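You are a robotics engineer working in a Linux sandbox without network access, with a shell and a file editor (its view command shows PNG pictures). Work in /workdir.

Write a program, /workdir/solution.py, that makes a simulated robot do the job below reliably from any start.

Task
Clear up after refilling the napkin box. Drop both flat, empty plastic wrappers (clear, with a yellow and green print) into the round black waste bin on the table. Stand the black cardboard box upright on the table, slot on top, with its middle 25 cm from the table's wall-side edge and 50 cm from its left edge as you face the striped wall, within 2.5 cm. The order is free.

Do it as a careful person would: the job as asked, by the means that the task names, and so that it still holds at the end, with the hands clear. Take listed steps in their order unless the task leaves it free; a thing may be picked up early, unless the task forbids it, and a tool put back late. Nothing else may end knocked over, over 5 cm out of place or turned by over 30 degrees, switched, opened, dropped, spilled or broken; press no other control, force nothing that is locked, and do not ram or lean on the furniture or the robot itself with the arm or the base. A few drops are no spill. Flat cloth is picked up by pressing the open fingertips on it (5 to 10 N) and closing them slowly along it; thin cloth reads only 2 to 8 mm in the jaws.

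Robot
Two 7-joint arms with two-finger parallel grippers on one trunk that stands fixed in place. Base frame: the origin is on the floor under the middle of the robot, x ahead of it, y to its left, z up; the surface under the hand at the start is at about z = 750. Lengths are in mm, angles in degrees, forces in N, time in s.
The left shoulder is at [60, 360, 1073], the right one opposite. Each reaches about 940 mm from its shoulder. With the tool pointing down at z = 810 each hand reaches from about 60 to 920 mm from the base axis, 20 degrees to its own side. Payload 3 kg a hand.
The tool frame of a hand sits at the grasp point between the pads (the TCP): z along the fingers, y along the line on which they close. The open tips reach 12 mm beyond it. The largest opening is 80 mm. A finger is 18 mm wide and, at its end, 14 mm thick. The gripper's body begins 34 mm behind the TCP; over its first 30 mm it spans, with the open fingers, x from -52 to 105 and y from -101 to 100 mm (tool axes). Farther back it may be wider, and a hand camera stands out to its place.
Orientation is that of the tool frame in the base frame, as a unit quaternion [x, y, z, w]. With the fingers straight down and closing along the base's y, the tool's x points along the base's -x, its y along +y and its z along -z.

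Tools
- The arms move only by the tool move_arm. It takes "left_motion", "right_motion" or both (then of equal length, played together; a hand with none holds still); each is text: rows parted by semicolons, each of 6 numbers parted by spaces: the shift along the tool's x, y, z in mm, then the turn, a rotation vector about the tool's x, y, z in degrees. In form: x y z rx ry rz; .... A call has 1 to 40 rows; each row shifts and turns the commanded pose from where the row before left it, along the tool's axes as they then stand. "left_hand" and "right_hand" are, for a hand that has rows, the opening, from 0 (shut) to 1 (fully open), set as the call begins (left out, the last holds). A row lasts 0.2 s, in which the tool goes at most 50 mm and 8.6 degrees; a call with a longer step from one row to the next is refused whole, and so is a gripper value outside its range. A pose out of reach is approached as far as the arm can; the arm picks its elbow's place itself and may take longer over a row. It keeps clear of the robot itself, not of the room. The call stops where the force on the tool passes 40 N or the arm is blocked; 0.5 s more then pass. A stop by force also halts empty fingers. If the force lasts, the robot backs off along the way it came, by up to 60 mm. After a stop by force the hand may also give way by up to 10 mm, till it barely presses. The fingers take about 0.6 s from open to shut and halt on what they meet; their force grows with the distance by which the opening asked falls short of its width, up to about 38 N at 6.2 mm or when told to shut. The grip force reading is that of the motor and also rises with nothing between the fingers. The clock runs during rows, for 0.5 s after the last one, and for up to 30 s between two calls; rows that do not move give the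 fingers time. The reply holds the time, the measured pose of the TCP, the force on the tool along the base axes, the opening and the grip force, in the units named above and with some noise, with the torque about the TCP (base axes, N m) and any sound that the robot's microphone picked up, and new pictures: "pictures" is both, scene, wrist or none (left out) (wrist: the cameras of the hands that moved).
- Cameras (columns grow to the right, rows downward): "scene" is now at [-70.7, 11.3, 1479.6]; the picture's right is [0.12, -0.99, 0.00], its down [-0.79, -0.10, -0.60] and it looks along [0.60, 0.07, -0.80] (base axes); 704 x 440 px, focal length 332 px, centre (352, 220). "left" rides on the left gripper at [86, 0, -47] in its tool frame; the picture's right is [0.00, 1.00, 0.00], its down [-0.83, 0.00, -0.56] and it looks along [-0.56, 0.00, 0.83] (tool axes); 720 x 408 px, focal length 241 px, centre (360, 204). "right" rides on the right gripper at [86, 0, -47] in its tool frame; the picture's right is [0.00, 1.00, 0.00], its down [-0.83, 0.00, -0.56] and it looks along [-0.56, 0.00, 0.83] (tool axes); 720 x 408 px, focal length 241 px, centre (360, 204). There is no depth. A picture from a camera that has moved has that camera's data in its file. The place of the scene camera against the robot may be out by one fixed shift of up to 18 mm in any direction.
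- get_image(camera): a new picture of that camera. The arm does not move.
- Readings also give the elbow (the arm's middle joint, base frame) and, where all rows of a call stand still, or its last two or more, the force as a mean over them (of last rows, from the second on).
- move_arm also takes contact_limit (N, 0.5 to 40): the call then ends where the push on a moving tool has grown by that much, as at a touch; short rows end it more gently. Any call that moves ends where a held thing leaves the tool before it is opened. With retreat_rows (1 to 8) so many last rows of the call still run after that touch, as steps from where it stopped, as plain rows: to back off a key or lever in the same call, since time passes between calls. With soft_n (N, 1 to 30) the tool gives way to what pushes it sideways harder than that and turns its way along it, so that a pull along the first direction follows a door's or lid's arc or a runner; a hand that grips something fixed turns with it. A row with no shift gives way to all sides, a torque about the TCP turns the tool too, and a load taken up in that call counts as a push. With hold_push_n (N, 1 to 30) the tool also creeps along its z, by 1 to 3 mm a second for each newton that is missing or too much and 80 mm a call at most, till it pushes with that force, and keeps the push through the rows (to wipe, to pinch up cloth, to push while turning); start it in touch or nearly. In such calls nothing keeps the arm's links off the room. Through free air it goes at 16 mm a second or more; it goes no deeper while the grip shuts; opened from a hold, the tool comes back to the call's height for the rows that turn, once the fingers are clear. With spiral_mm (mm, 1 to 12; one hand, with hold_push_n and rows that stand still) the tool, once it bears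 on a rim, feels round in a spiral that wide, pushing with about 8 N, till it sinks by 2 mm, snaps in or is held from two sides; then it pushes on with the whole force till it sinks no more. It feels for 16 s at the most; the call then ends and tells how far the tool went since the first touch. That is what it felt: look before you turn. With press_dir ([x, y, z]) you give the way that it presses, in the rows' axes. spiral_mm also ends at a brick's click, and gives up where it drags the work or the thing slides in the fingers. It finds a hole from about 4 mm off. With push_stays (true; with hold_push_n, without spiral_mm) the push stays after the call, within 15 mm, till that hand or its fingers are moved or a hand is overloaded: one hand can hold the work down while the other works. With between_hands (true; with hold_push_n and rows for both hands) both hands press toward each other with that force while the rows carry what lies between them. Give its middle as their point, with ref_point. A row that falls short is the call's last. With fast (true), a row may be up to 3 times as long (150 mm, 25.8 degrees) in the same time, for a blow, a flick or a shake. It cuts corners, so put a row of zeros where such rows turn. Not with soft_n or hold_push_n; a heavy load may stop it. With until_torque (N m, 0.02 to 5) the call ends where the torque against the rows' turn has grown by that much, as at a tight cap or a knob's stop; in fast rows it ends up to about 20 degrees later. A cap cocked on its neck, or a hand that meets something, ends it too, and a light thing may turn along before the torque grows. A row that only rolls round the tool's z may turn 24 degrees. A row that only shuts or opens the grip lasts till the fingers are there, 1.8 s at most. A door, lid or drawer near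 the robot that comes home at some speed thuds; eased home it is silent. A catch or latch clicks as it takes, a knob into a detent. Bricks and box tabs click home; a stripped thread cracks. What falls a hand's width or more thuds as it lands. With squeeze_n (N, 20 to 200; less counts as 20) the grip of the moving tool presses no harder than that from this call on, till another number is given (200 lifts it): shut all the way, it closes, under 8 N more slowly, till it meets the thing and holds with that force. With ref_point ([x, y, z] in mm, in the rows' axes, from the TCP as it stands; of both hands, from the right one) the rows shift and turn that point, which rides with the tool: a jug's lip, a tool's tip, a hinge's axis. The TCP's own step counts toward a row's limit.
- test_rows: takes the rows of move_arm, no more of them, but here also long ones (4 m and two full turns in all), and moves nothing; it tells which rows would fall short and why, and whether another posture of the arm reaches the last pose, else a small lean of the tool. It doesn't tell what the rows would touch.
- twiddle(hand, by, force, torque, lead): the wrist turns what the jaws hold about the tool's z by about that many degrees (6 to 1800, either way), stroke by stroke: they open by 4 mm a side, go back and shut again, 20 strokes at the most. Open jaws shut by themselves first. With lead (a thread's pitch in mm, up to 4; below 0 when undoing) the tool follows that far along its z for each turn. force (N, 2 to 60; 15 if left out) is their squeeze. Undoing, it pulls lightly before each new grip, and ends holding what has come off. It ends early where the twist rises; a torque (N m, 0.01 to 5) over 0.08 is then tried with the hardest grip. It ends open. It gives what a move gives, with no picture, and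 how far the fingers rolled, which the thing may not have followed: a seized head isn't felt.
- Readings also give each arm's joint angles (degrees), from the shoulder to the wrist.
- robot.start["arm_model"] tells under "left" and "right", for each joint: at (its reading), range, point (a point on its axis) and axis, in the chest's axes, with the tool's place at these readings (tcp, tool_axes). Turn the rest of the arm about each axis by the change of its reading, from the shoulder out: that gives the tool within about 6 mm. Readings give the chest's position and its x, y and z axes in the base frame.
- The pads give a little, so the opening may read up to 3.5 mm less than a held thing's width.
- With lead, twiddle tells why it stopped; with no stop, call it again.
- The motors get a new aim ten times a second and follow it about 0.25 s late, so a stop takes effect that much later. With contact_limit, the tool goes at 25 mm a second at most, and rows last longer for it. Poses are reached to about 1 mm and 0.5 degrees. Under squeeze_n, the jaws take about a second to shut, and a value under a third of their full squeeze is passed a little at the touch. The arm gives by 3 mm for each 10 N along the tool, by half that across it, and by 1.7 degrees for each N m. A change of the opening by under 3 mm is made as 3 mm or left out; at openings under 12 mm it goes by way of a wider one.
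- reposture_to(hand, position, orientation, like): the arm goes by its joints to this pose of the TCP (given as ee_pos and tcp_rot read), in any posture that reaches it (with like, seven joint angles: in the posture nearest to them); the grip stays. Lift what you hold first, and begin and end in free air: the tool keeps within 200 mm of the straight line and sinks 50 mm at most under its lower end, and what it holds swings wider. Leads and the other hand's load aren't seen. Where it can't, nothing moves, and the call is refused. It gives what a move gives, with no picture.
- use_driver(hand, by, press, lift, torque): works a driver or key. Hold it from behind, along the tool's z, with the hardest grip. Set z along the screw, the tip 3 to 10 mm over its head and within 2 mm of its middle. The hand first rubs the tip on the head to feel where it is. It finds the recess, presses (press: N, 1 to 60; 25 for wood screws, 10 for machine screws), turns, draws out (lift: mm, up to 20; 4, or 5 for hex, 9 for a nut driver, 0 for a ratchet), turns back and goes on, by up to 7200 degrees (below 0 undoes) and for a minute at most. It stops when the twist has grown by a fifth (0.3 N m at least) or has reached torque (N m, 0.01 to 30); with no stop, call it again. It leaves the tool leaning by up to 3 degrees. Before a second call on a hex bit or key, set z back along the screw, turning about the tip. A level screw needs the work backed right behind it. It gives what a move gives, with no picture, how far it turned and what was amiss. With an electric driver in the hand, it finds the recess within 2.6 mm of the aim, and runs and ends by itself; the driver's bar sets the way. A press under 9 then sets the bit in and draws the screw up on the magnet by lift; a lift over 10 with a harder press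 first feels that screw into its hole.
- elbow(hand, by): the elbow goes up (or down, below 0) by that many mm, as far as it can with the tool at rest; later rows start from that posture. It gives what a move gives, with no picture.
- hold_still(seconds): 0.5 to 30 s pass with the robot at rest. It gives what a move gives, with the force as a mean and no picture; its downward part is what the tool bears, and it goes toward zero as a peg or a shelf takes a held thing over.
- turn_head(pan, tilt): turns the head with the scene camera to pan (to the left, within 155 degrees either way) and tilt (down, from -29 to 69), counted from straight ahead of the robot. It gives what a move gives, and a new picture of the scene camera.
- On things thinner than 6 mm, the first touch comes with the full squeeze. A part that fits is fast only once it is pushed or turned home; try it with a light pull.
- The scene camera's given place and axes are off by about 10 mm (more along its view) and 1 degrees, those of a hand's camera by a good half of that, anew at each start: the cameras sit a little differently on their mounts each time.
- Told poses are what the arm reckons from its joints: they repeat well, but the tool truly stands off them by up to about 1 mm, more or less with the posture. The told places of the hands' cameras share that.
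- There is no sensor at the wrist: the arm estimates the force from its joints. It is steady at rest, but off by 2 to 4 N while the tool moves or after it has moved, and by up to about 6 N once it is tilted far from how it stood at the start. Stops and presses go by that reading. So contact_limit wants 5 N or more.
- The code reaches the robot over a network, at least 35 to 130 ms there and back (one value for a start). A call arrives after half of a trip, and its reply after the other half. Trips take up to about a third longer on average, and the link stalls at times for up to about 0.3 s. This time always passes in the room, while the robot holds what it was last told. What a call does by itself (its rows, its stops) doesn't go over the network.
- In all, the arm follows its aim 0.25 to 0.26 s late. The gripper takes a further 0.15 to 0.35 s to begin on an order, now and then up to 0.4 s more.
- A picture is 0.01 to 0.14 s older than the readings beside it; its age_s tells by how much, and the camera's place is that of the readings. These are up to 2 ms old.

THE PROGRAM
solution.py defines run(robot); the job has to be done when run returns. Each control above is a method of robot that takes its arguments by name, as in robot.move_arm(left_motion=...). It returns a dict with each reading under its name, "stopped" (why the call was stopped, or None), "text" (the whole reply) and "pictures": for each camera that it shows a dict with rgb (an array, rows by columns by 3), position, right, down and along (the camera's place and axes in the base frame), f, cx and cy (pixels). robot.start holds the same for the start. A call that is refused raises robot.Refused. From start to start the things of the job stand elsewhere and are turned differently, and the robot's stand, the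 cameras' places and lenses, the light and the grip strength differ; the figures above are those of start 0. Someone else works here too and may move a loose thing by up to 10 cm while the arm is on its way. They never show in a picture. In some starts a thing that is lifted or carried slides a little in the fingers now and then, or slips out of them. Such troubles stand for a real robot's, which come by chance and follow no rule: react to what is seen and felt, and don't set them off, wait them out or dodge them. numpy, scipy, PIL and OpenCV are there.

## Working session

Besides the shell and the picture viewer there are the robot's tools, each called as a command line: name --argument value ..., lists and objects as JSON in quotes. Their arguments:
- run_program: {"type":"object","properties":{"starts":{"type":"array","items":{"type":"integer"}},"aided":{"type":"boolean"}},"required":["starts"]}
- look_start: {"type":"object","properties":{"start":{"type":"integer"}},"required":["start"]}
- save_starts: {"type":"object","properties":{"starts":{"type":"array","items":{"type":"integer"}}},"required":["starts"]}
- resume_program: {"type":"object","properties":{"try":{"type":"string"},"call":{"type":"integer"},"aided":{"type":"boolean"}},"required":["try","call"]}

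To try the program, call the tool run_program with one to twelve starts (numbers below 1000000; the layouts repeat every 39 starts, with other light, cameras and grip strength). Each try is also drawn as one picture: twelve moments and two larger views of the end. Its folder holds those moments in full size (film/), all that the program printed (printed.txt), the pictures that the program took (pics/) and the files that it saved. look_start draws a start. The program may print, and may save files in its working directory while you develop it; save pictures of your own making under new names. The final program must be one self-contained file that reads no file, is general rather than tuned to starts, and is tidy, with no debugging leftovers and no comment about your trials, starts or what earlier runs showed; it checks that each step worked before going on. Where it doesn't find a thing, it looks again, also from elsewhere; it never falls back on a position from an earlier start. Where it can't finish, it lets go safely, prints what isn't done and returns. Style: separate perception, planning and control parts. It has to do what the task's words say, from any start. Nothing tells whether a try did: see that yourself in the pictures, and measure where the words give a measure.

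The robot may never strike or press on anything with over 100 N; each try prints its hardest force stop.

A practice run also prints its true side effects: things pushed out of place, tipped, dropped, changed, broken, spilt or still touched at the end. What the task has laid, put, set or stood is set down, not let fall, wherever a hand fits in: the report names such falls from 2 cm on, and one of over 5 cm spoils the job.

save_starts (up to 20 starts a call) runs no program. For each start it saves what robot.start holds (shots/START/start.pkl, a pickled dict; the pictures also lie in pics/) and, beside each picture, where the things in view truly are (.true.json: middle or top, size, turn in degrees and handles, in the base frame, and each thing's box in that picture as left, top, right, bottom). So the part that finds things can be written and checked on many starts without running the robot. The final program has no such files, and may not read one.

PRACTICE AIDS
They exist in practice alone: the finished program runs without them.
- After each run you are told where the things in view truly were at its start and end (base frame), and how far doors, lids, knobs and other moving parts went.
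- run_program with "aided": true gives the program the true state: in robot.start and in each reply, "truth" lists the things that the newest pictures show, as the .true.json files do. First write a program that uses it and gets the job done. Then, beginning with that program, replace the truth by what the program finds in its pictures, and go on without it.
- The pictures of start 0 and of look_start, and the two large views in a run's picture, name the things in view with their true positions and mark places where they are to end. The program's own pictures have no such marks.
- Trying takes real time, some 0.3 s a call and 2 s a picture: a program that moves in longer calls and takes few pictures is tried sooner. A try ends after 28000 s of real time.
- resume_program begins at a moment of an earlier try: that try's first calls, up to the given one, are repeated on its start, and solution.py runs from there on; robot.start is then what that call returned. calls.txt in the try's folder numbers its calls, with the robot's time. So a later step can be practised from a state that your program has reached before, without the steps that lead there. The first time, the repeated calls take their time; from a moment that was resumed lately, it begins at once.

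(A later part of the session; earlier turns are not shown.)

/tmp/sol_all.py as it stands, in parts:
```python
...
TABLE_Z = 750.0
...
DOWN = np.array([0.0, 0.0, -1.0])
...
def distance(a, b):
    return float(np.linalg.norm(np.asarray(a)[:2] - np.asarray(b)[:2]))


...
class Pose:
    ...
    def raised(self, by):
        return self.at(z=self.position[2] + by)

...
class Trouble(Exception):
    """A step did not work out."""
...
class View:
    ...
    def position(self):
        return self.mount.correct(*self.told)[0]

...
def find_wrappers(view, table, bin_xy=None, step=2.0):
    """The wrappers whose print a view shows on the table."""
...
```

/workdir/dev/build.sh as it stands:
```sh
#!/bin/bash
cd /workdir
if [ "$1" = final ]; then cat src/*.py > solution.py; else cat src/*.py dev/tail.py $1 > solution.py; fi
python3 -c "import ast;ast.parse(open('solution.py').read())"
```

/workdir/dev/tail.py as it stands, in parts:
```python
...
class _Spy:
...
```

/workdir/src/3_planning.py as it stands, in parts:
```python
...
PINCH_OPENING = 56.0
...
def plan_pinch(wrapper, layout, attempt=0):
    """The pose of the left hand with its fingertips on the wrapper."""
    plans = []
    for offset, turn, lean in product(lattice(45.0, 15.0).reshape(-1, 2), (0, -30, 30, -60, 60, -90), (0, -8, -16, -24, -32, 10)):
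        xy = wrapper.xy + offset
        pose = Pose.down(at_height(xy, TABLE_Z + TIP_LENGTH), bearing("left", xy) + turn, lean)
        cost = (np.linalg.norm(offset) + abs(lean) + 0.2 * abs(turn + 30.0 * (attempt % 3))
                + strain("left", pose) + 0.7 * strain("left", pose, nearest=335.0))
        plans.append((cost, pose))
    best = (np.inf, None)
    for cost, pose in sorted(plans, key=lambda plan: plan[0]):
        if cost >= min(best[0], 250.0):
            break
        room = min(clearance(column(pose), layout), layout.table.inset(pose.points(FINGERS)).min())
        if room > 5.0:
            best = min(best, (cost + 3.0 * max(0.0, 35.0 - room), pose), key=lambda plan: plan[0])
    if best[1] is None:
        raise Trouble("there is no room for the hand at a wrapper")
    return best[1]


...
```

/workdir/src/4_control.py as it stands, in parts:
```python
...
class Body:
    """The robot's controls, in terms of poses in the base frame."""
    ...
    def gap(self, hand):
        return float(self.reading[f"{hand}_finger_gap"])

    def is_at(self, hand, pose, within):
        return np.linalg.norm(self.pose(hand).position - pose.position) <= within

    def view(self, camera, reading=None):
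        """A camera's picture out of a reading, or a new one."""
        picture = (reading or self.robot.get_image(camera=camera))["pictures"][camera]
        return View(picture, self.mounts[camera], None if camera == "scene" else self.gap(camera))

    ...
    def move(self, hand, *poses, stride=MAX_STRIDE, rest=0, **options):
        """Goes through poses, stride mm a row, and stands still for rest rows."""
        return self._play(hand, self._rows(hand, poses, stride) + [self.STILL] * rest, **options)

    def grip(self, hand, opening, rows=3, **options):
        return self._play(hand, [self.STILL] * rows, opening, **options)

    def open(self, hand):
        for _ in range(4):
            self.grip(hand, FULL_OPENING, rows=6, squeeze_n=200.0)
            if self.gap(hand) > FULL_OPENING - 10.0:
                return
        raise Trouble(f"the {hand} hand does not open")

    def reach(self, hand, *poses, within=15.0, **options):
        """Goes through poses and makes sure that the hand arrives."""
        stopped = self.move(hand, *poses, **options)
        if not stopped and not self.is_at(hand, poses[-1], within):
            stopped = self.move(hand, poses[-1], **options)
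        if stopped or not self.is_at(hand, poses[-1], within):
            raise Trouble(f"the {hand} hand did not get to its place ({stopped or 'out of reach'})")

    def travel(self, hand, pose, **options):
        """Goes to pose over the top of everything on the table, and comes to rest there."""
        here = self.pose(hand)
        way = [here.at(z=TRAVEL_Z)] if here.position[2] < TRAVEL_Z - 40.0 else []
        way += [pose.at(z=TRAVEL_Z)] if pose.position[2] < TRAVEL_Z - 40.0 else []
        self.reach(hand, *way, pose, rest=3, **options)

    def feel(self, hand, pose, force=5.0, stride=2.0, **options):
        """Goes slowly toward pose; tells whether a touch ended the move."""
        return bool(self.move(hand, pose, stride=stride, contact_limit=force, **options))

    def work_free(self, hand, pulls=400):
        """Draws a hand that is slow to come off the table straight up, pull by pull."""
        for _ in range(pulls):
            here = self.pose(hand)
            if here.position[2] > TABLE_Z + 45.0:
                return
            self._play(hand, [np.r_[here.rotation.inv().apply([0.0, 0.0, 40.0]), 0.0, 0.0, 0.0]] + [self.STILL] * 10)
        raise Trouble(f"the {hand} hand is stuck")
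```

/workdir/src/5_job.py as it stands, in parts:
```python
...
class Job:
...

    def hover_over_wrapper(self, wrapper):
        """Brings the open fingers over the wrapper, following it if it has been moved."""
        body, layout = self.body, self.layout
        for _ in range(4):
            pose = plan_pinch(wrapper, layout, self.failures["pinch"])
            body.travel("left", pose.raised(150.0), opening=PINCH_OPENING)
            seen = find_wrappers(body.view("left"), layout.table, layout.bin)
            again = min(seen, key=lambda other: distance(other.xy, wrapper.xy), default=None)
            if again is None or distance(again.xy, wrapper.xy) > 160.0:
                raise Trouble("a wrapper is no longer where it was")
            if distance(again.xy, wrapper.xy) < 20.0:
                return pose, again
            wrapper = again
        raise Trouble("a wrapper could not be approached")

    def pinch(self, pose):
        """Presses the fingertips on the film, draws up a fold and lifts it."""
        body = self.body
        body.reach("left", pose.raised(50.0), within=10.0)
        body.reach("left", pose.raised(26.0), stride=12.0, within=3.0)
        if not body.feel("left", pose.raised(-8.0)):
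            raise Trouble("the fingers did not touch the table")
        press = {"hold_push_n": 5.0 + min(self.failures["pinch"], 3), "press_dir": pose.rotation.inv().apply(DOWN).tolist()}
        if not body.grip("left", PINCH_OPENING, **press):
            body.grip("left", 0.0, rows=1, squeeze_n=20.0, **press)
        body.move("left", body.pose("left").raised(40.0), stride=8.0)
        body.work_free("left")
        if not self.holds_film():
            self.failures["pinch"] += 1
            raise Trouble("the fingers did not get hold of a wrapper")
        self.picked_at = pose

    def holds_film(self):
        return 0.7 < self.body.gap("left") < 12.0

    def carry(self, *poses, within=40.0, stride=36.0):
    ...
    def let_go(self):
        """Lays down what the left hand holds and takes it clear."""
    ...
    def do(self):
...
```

```bash
cd /workdir && python3 - <<'E'
p='src/4_control.py'; s=open(p).read()
a=s.index("    def work_free")
s=s[:a]+'''    def work_free(self, hand, pulls=400):
        """Gets a hand that sticks to the table off it: lets go, then draws it straight up, pull by pull."""
        for pull in range(pulls):
            here = self.pose(hand)
            if here.position[2] > TABLE_Z + 40.0:
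                return
            if pull < 6 and self.gap(hand) < PINCH_OPENING - 8.0:
                self.grip(hand, PINCH_OPENING, rows=6, squeeze_n=200.0)
            else:
                self.move(hand, here.raised(40.0), stride=8.0 if pull < 12 else 40.0, rest=10)
        raise Trouble(f"the {hand} hand is stuck")
'''
open(p,'w').write(s)

p='src/5_job.py'; s=open(p).read()
a=s.index("    def hover_over_wrapper"); b=s.index("    def holds_film")
s=s[:a]+'''    def hover_over_wrapper(self, wrapper):
        """Brings the open fingers over the wrapper, following it if it has been moved."""
        body, layout = self.body, self.layout
        for look in range(4):
            pose = plan_pinch(wrapper, layout, self.failures["pinch"])
            body.travel("left", pose.raised(150.0), opening=PINCH_OPENING)
            seen = find_wrappers(body.view("left"), layout.table, layout.bin)
            again = min(seen, key=lambda other: distance(other.print_xy, wrapper.print_xy), default=None)
            if again is None or distance(again.print_xy, wrapper.print_xy) > 160.0:
                raise Trouble("a wrapper is no longer where it was")
            if distance(again.print_xy, wrapper.print_xy) < 20.0 + 10.0 * look:
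                return pose, wrapper
            wrapper = again
        raise Trouble("a wrapper could not be approached")

    def pinch(self, pose):
        """Presses the fingertips on the film, draws up a fold and lifts it."""
        body = self.body
        body.reach("left", pose.raised(50.0), within=10.0)
        body.reach("left", pose.raised(26.0), stride=12.0, within=3.0)
        if not body.feel("left", pose.raised(-8.0)):
            raise Trouble("the fingers did not touch the table")
        press = {"hold_push_n": (5.0, 5.0, 7.0, 4.0)[self.failures["pinch"] % 4],
                 "press_dir": pose.rotation.inv().apply(DOWN).tolist()}
        for opening, squeeze, rows in ((PINCH_OPENING, 20.0, 3), (0.0, 20.0, 1), (0.0, 200.0, 1)):
            if body.grip("left", opening, rows, squeeze_n=squeeze, **press) or body.gap("left") < 4.0:
                break
        body.move("left", body.pose("left").raised(40.0), stride=8.0)
        body.work_free("left")
        if not self.holds_film():
            self.failures["pinch"] += 1
            raise Trouble("the fingers did not get hold of a wrapper")
        self.picked_at = pose

'''+s[b:]
open(p,'w').write(s)

p='src/3_planning.py'; s=open(p).read()
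s=s.replace('''    """The pose of the left hand with its fingertips on the wrapper."""
    plans = []
''','''    """The pose of the left hand with its fingertips on the wrapper; each attempt takes it another way."""
    aim, plans = wrapper.xy + (0.0, 0.6, 0.3, 1.0)[attempt % 4] * (wrapper.print_xy - wrapper.xy), []
''')
s=s.replace("        xy = wrapper.xy + offset\n","        xy = aim + offset\n")
open(p,'w').write(s)
E
cat > exp/e8.py <<'E'

def run(robot):
    robot=_Spy(robot); b=Body(robot); t=_time.time()
    b.move("left", b.pose("left").raised(40.0), stride=8.0)
    b.work_free('left'); print('free after',robot.n,'calls',round(_time.time()-t),'s real',b.pose('left').position,b.gap('left'))
    j=Job(robot); j.body=b; j.lookout.body=b
    j.let_go(); j.do()
E
dev/build.sh exp/e8.py; grep -E "^  (2[6-9]|3[0-3]) " runs/009_start59/log.txt | cut -c1-200
```

```text
  26 t55.5 left [642.0, 490.2, 763.4] F [-1.3, -0.4, 5.2] gap 60.3 q46 [115.0, 4.4, 27.4] {'hold_push_n': 5.0, 'left_hand': 0.75}  
  27 t57.6 left [641.7, 490.5, 763.4] F [-0.9, -0.6, 3.9] gap 48.2 q46 [115.0, 4.5, 27.4] {'hold_push_n': 5.0, 'left_hand': 0.625}  
  28 t58.7 left [641.6, 490.5, 763.4] F [-1.1, -0.3, 5.4] gap 38.6 q46 [115.1, 4.4, 27.3] {'hold_push_n': 5.0, 'left_hand': 0.5}  
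  29 t64.3 left [642.0, 490.5, 763.4] F [-0.6, -0.6, 4.3] gap 30.2 q46 [114.8, 4.7, 27.7] {'hold_push_n': 5.0, 'left_hand': 0.375}  
  30 t65.7 left [641.8, 490.4, 763.1] F [1.2, -0.7, 4.0] gap 22.5 q46 [115.0, 4.7, 27.4] {'hold_push_n': 5.0, 'left_hand': 0.25}  
  31 t66.9 left [641.8, 490.5, 763.1] F [0.9, -0.6, 3.9] gap 21.7 q46 [114.9, 4.7, 27.4] {'hold_push_n': 5.0, 'left_hand': 0.125}  
  32 t76.4 left [641.5, 490.3, 763.4] F [0.2, -1.3, -0.2] gap 61.0 q46 [114.8, 4.8, 27.9] {'left_hand': 1.0}  
  33 t80.0 left [641.9, 490.4, 763.3] F [-15.0, 3.7, 2.2] gap 70.1 q46 [114.7, 4.7, 27.9] {'left_hand': 1.0}  
```

resume_program --try "009_start59" --call 31 --aided true

```text
start 59: the program ran to its end; ended at 273 s after 95 calls; force stops 0; side effects: none; picture: runs/021_start59/film.png
truly, at the start (base frame, mm): spare 12-napkin pack wrapper middle [411.0, 479.0, 753.0]; waste bin middle [529.0, -175.0, 883.0], turned 101.0 degrees; 36-napkin pack wrapper middle [641.0, 490.0, 759.0]; slotted cardboard box middle [413.0, 275.0, 791.0], turned 0.0 degrees; table top [750.0, 120.0, 750.0], turned -90.0 degrees
truly, at the end (base frame, mm): waste bin middle [529.0, -175.0, 883.0], turned 101.0 degrees; slotted cardboard box middle [771.0, 246.0, 791.0], turned 0.0 degrees; table top [750.0, 120.0, 750.0], turned -90.0 degrees
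truly, parts that move: box end flap turns from 0 (shut) to 90 (open) degrees: 0 at the start, 0 to 0 on the way, -0 at the end; tuck tab turns from 0 (shut) to 80 (open) degrees: 3.1 at the start, 3.1 to 3.1 on the way, 3.1 at the end
free after 12 calls 310 s real [617.6 491.8 807.9] 55.9
Done.
```

resume_program --try "016_start78" --call 14 --aided true

```text
start 78: the program ran to its end; ended at 441 s after 204 calls; force stops 3, the hardest at 74 N; side effects: none; picture: runs/022_start78/film.png
truly, at the start (base frame, mm): spare 12-napkin pack wrapper middle [361.0, 429.0, 753.0]; waste bin middle [491.0, -196.0, 883.0], turned 4.0 degrees; 36-napkin pack wrapper middle [591.0, 440.0, 759.0]; slotted cardboard box middle [325.0, 66.0, 791.0], turned 0.0 degrees; table top [700.0, 70.0, 750.0], turned -90.0 degrees
truly, at the end (base frame, mm): waste bin middle [491.0, -196.0, 883.0], turned 4.0 degrees; slotted cardboard box middle [719.0, 202.0, 791.0], turned 0.0 degrees; table top [700.0, 70.0, 750.0], turned -90.0 degrees
truly, parts that move: box end flap turns from 0 (shut) to 90 (open) degrees: 0 at the start, 0 to 0 on the way, -0 at the end; tuck tab turns from 0 (shut) to 80 (open) degrees: 3.1 at the start, 3.1 to 3.1 on the way, 3.1 at the end
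free after 3 calls 44 s real [351.7 429.8 810.3] 55.9
Trouble (wrapper near [400. 400.]): the fingers did not get hold of a wrapper
Trouble (wrapper near [400. 400.]): the fingers did not get hold of a wrapper
Trouble (wrapper near [400. 400.]): the fingers did not get hold of a wrapper
Trouble (wrapper near [400. 400.]): the fingers did not get hold of a wrapper
Trouble (wrapper near [300. 400.]): the fingers did not get hold of a wrapper
Trouble (wrapper near [400. 400.]): the fingers did not get hold of a wrapper
Trouble (wrapper near [300. 400.]): the fingers did not get hold of a wrapper
Done.
```

```bash
cd /workdir; F='s/.left_hand./h/; s/.hold_push_n./p/; s/.squeeze_n./sq/; s/array//g; s/np.float64//g; s/(left hand): the//; s/force on the tool passed its limit//; s/(the readings.*//; s/q46 [^{]*//'; awk '/^> pinch/{p=1;n=0} p{n++; if(n>3)print} /^[<!] pinch/{p=0}' runs/022_start78/log.txt | sed "$F" | grep -v TRUTH | cut -c1-140
```

```text
  37 t123.2 left [376.6, 428.3, 765.7] F [-0.5, -0.2, 1.3] gap 55.9 {'contact_limit': 5.0} stopped in row 14  force on the tool changed by a
  38 t124.4 left [376.5, 428.3, 765.6] F [-0.1, 0.0, 4.1] gap 56.2 {sq: 20.0, p: 5.0, h: 0.7}  
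  39 t126.7 left [376.4, 428.4, 765.6] F [0.0, 1.1, 3.5] gap 39.4 {sq: 20.0, p: 5.0, h: 0.0}  
  40 t127.5 left [376.4, 428.5, 765.6] F [-3.3, 6.1, 7.0] gap 31.3 {sq: 200.0, p: 5.0, h: 0.0}  
  41 t128.8 left [376.5, 428.6, 786.4] F [0.2, -2.1, -1.0] gap 0.0 {} stopped in row 3  held thing left the tool; the commanded pose is now 
  42 t131.1 left [376.5, 428.5, 786.6] F [-0.2, -1.1, -1.3] gap 55.6 {sq: 200.0, h: 0.7}  
  43 t134.7 left [376.2, 428.3, 826.5] F [0.4, -3.5, -1.2] gap 55.6 {}  
! pinch the fingers did not get hold of a wrapper
  54 t155.7 left [373.3, 404.0, 766.2] F [1.7, -0.2, 1.5] gap 55.6 {'contact_limit': 5.0} stopped in row 14  force on the tool changed by as
  55 t157.0 left [373.6, 403.9, 766.1] F [0.5, 0.3, 7.3] gap 55.6 {sq: 20.0, p: 5.0, h: 0.7}  
  56 t159.6 left [373.7, 403.7, 766.1] F [2.0, 1.3, 5.0] gap 13.8 {sq: 20.0, p: 5.0, h: 0.0}  
  57 t160.5 left [373.7, 404.3, 766.2] F [-4.3, 4.1, 5.1] gap 7.3 {sq: 200.0, p: 5.0, h: 0.0}  
  58 t162.6 left [365.6, 401.8, 769.9] F [2.3, -0.8, -2.4] gap 1.6 {} stopped in row 5  arm was blocked; the commanded pose is now the measu
  59 t165.0 left [366.4, 402.5, 769.7] F [1.1, -1.0, -2.7] gap 56.4 {sq: 200.0, h: 0.7}  
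  60 t168.7 left [366.1, 402.3, 809.7] F [0.9, -3.3, -1.5] gap 56.4 {}  
! pinch the fingers did not get hold of a wrapper
  71 t189.9 left [607.0, 442.1, 763.3] F [1.2, 1.2, -0.5] gap 55.9 {'contact_limit': 5.0} stopped in row 16  force on the tool changed by as
  72 t191.2 left [607.8, 441.9, 763.2] F [-0.9, -0.6, 8.4] gap 55.9 {sq: 20.0, p: 7.0, h: 0.7}  
  73 t194.5 left [607.7, 441.4, 763.2] F [-1.0, -1.5, 7.1] gap 1.9 {sq: 20.0, p: 7.0, h: 0.0}  
  74 t196.2 left [606.0, 441.7, 799.2] F [0.7, -1.5, -3.7] gap 1.9 {}  
< pinch cpu 0.1 
  98 t241.7 left [349.9, 416.7, 766.2] F [0.6, -1.5, -1.1] gap 55.9 {'contact_limit': 5.0} stopped in row 14  force on the tool changed by a
  99 t242.9 left [350.0, 416.6, 766.1] F [-0.2, 0.3, 8.2] gap 55.9 {sq: 20.0, p: 7.0, h: 0.7}  
  100 t244.6 left [349.9, 416.7, 766.1] F [1.2, -0.6, 7.0] gap 38.6 {sq: 20.0, p: 7.0, h: 0.0}  
  101 t245.4 left [349.8, 416.8, 766.1] F [2.0, 4.4, 9.8] gap 14.0 {sq: 200.0, p: 7.0, h: 0.0}  
  102 t247.1 left [346.1, 415.7, 768.3] F [0.9, -0.5, -3.1] gap 1.9 {} stopped in row 5   at 74 N 
  103 t249.8 left [346.6, 415.8, 768.1] F [1.6, -0.5, -2.7] gap 55.9 {sq: 200.0, h: 0.7}  
  104 t253.4 left [345.8, 415.7, 808.1] F [1.1, 0.1, -3.3] gap 55.9 {}  
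! pinch the fingers did not get hold of a wrapper
  115 t275.0 left [337.7, 389.9, 766.2] F [1.7, -3.1, 0.7] gap 55.9 {'contact_limit': 5.0} stopped in row 15  force on the tool changed by a
  116 t276.2 left [337.5, 389.8, 766.2] F [2.7, -2.7, 3.9] gap 55.9 {sq: 20.0, p: 4.0, h: 0.7}  
  117 t277.3 left [337.4, 390.1, 766.2] F [1.9, -2.6, 3.7] gap 50.0 {sq: 20.0, p: 4.0, h: 0.0}  
  118 t278.1 left [337.2, 390.4, 766.3] F [1.4, 0.4, 2.3] gap 39.7 {sq: 200.0, p: 4.0, h: 0.0}  
  119 t280.2 left [337.0, 389.6, 805.7] F [0.6, -1.3, -1.6] gap 0.0 {} stopped in row 5  held thing left the tool; the commanded pose is now
! pinch the fingers did not get hold of a wrapper
  131 t303.7 left [347.4, 422.9, 766.3] F [-0.7, -2.2, -1.6] gap 55.9 {'contact_limit': 5.0} stopped in row 14  force on the tool changed by
  132 t305.0 left [347.4, 423.0, 766.1] F [2.0, -1.2, 6.6] gap 55.9 {sq: 20.0, p: 5.0, h: 0.7}  
  133 t306.0 left [347.5, 423.1, 766.1] F [2.0, -1.3, 3.5] gap 46.2 {sq: 20.0, p: 5.0, h: 0.0}  
  134 t306.8 left [347.4, 423.1, 766.2] F [1.6, -2.7, 4.3] gap 27.5 {sq: 200.0, p: 5.0, h: 0.0}  
  135 t308.5 left [340.4, 421.0, 781.8] F [-1.3, 13.3, -11.4] gap 1.6 {}  
  136 t311.9 left [338.2, 419.6, 784.1] F [-1.7, -1.3, -2.3] gap 55.9 {sq: 200.0, h: 0.7}  
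  137 t315.5 left [345.6, 422.2, 844.2] F [0.7, 0.6, -5.3] gap 55.9 {}  
! pinch the fingers did not get hold of a wrapper
  148 t336.4 left [344.0, 408.1, 768.5] F [-0.5, -1.5, -1.7] gap 55.9 {'contact_limit': 5.0} stopped in row 16  force on the tool changed by
  149 t337.8 left [344.2, 408.3, 767.8] F [-1.0, -3.0, -0.1] gap 55.9 {sq: 20.0, p: 5.0, h: 0.7}  
  150 t339.2 left [344.6, 409.0, 766.9] F [-2.7, 3.3, 14.3] gap 53.5 {sq: 20.0, p: 5.0, h: 0.0}  
  151 t340.1 left [344.4, 409.3, 766.9] F [-0.5, 11.2, 16.7] gap 51.8 {sq: 200.0, p: 5.0, h: 0.0}  
  152 t342.2 left [336.8, 403.2, 774.1] F [0.3, 3.0, -1.6] gap 17.0 {} stopped in row 5  arm was blocked; the commanded pose is now the meas
  153 t345.3 left [336.5, 404.2, 773.7] F [-0.1, -1.3, -2.2] gap 56.2 {sq: 200.0, h: 0.7}  
  154 t348.9 left [336.3, 403.8, 813.3] F [-0.2, 0.0, -3.1] gap 56.2 {}  
! pinch the fingers did not get hold of a wrapper
  165 t369.4 left [339.3, 417.3, 769.5] F [-0.5, -1.5, -1.2] gap 55.9 {'contact_limit': 5.0} stopped in row 13  force on the tool changed by
  166 t370.8 left [339.6, 417.4, 768.8] F [-1.8, 1.4, 3.3] gap 56.2 {sq: 20.0, p: 7.0, h: 0.7}  
  167 t371.9 left [340.2, 417.3, 767.9] F [-0.9, 2.0, 4.3] gap 54.0 {sq: 20.0, p: 7.0, h: 0.0}  
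  168 t372.7 left [340.6, 417.2, 767.5] F [0.0, 3.4, 6.5] gap 50.2 {sq: 200.0, p: 7.0, h: 0.0}  
  169 t374.3 left [335.1, 418.6, 774.2] F [1.0, -0.7, -2.4] gap 0.0 {} stopped in row 5   at 40 N 
  170 t376.8 left [335.3, 418.2, 774.2] F [1.3, -3.0, -2.7] gap 55.9 {sq: 200.0, h: 0.7}  
  171 t380.4 left [334.8, 418.7, 813.2] F [-0.2, -1.4, -2.6] gap 55.9 {}  
! pinch the fingers did not get hold of a wrapper
  182 t401.2 left [319.2, 403.4, 766.6] F [0.9, -1.0, -3.0] gap 55.9 {'contact_limit': 5.0} stopped in row 12  force on the tool changed by 
  183 t402.4 left [319.3, 403.4, 766.3] F [-0.6, -1.0, 5.0] gap 55.9 {sq: 20.0, p: 4.0, h: 0.7}  
  184 t406.3 left [319.0, 403.6, 766.4] F [1.0, -1.2, 0.0] gap 2.2 {sq: 20.0, p: 4.0, h: 0.0}  
  185 t407.9 left [318.7, 403.7, 804.8] F [-2.0, -0.3, -3.4] gap 1.9 {}  
< pinch cpu 0.1 
```

```bash
cd /workdir && python3 - <<'E'
p='src/4_control.py'; s=open(p).read()
a=s.index("    def work_free")
s=s[:a]+'''    def shut_pressing(self, hand, push):
        """Shuts the jaws along the table, pressing on it; tells whether they did shut."""
        press = {"hold_push_n": push, "press_dir": self.pose(hand).rotation.inv().apply(DOWN).tolist()}
        stopped = self.grip(hand, None, **press)
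        for squeeze in (20.0, 200.0, 200.0, 200.0):
            if not stopped and self.gap(hand) > 4.0:
                stopped = self.grip(hand, 0.0, rows=8, squeeze_n=squeeze, **press)
        return self.gap(hand) < 8.0

    def lift_off(self, hand):
        """Rises gently, bit by bit; tells whether the hand came along freely."""
        for rise in (6.0, 10.0, 24.0):
            pose = self.pose(hand).raised(rise)
            if self.feel(hand, pose, force=18.0, stride=rise / 4) or not self.is_at(hand, pose, 5.0):
                return False
        return True

    def work_free(self, hand, pulls=400):
        """Gets a hand that sticks to the table off it: lets go, then draws it straight up, pull by pull."""
        for pull in range(pulls):
            here = self.pose(hand)
            if here.position[2] > TABLE_Z + 40.0:
                return
            if pull < 8 and self.gap(hand) < PINCH_OPENING - 4.0:
                self.grip(hand, PINCH_OPENING, rows=8, squeeze_n=200.0)
            elif pull < 16:
                self.lift_off(hand)
            else:
                self.move(hand, here.raised(40.0), stride=8.0 if pull < 40 else 40.0, rest=10)
        raise Trouble(f"the {hand} hand is stuck")
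'''
open(p,'w').write(s)

p='src/5_job.py'; s=open(p).read()
a=s.index('        press = {"hold_push_n"'); b=s.index('            self.failures["pinch"] += 1')
s=s[:a]+'''        push = (5.0, 4.0, 6.0)[self.failures["pinch"] % 3]
        if not (body.shut_pressing("left", push) and body.lift_off("left") and self.holds_film()):
'''+s[b:]
open(p,'w').write(s)
E
cat > exp/e8.py <<'E'

def run(robot):
    robot=_Spy(robot); b=Body(robot); t=_time.time()
    b.work_free('left'); print('free after',robot.n,'calls',round(_time.time()-t),'s real',b.pose('left').position,b.gap('left'))
    j=Job(robot); j.body=b; j.lookout.body=b
    j.let_go(); j.do()
E
dev/build.sh exp/e8.py
```

```text
(no output)
```

resume_program --try "016_start78" --call 14 --aided true

```text
start 78: the program ran to its end; ended at 219 s after 91 calls; force stops 0; side effects: none; picture: runs/023_start78/film.png
truly, at the start (base frame, mm): spare 12-napkin pack wrapper middle [361.0, 429.0, 753.0]; waste bin middle [491.0, -196.0, 883.0], turned 4.0 degrees; 36-napkin pack wrapper middle [591.0, 440.0, 759.0]; slotted cardboard box middle [325.0, 66.0, 791.0], turned 0.0 degrees; table top [700.0, 70.0, 750.0], turned -90.0 degrees
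truly, at the end (base frame, mm): waste bin middle [491.0, -196.0, 883.0], turned 4.0 degrees; slotted cardboard box middle [719.0, 202.0, 791.0], turned 0.0 degrees; table top [700.0, 70.0, 750.0], turned -90.0 degrees
truly, parts that move: box end flap turns from 0 (shut) to 90 (open) degrees: 0 at the start, 0 to 0 on the way, -0 at the end; tuck tab turns from 0 (shut) to 80 (open) degrees: 3.1 at the start, 3.1 to 3.1 on the way, 3.1 at the end
free after 4 calls 56 s real [364.4 429.4 806. ] 56.4
Done.
```

```bash
cd /workdir; cat > dev/pinches.sh <<'E'
F='s/.left_hand./h/; s/.hold_push_n./p/; s/.squeeze_n./sq/; s/.contact_limit./cl/; s/array//g; s/np.float64//g; s/(left hand): the//; s/force on the tool passed its limit//; s/(the readings.*//; s/q46 [^{]*//; s/force on the tool changed.*/touch/; s/; the commanded.*//; s/ left \[/ [/'
awk '/^> pinch/{p=1;n=0} p{n++; if(n>3)print} /^(< pinch|> survey)/{p=0}' runs/$1/log.txt | sed "$F" | grep -v -e TRUTH -e '^> ' -e '! bin_w' | cut -c1-140
E
bash dev/pinches.sh 023_start78 | head -70
```

```text
  38 t121.0 [375.9, 429.3, 765.8] F [-0.3, -0.8, 7.5] gap 55.9 {cl: 5.0} stopped in row 15  touch
  39 t122.2 [375.2, 429.0, 765.9] F [0.3, -0.2, 4.9] gap 55.9 {p: 5.0}  
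  40 t127.4 [375.3, 428.9, 765.9] F [0.6, 0.2, 4.7] gap 1.9 {sq: 20.0, p: 5.0, h: 0.0}  
  41 t128.9 [376.1, 428.8, 771.1] F [0.5, -0.8, -2.0] gap 1.9 {cl: 18.0}  
  42 t130.3 [376.2, 429.0, 780.4] F [0.8, -0.5, -1.8] gap 1.9 {cl: 18.0}  
  43 t131.9 [376.1, 429.2, 804.4] F [1.3, -1.6, -3.3] gap 1.9 {cl: 18.0}  
< pinch cpu 0.1 
  67 t175.2 [597.6, 445.7, 763.4] F [0.9, 2.1, -0.2] gap 55.9 {cl: 5.0} stopped in row 14  touch
  68 t176.4 [597.9, 445.8, 763.2] F [-0.6, -0.1, 5.9] gap 55.9 {p: 5.0}  
  69 t181.1 [597.8, 445.2, 763.1] F [1.6, 0.9, 4.1] gap 1.9 {sq: 20.0, p: 5.0, h: 0.0}  
  70 t182.5 [596.9, 445.2, 765.4] F [0.2, 0.6, -2.1] gap 1.9 {cl: 18.0}  
  71 t184.0 [596.9, 445.3, 775.6] F [1.5, -0.6, -1.9] gap 1.9 {cl: 18.0}  
  72 t185.6 [596.6, 445.8, 799.3] F [0.0, -1.8, -1.5] gap 1.9 {cl: 18.0}  
< pinch cpu 0.1 
```

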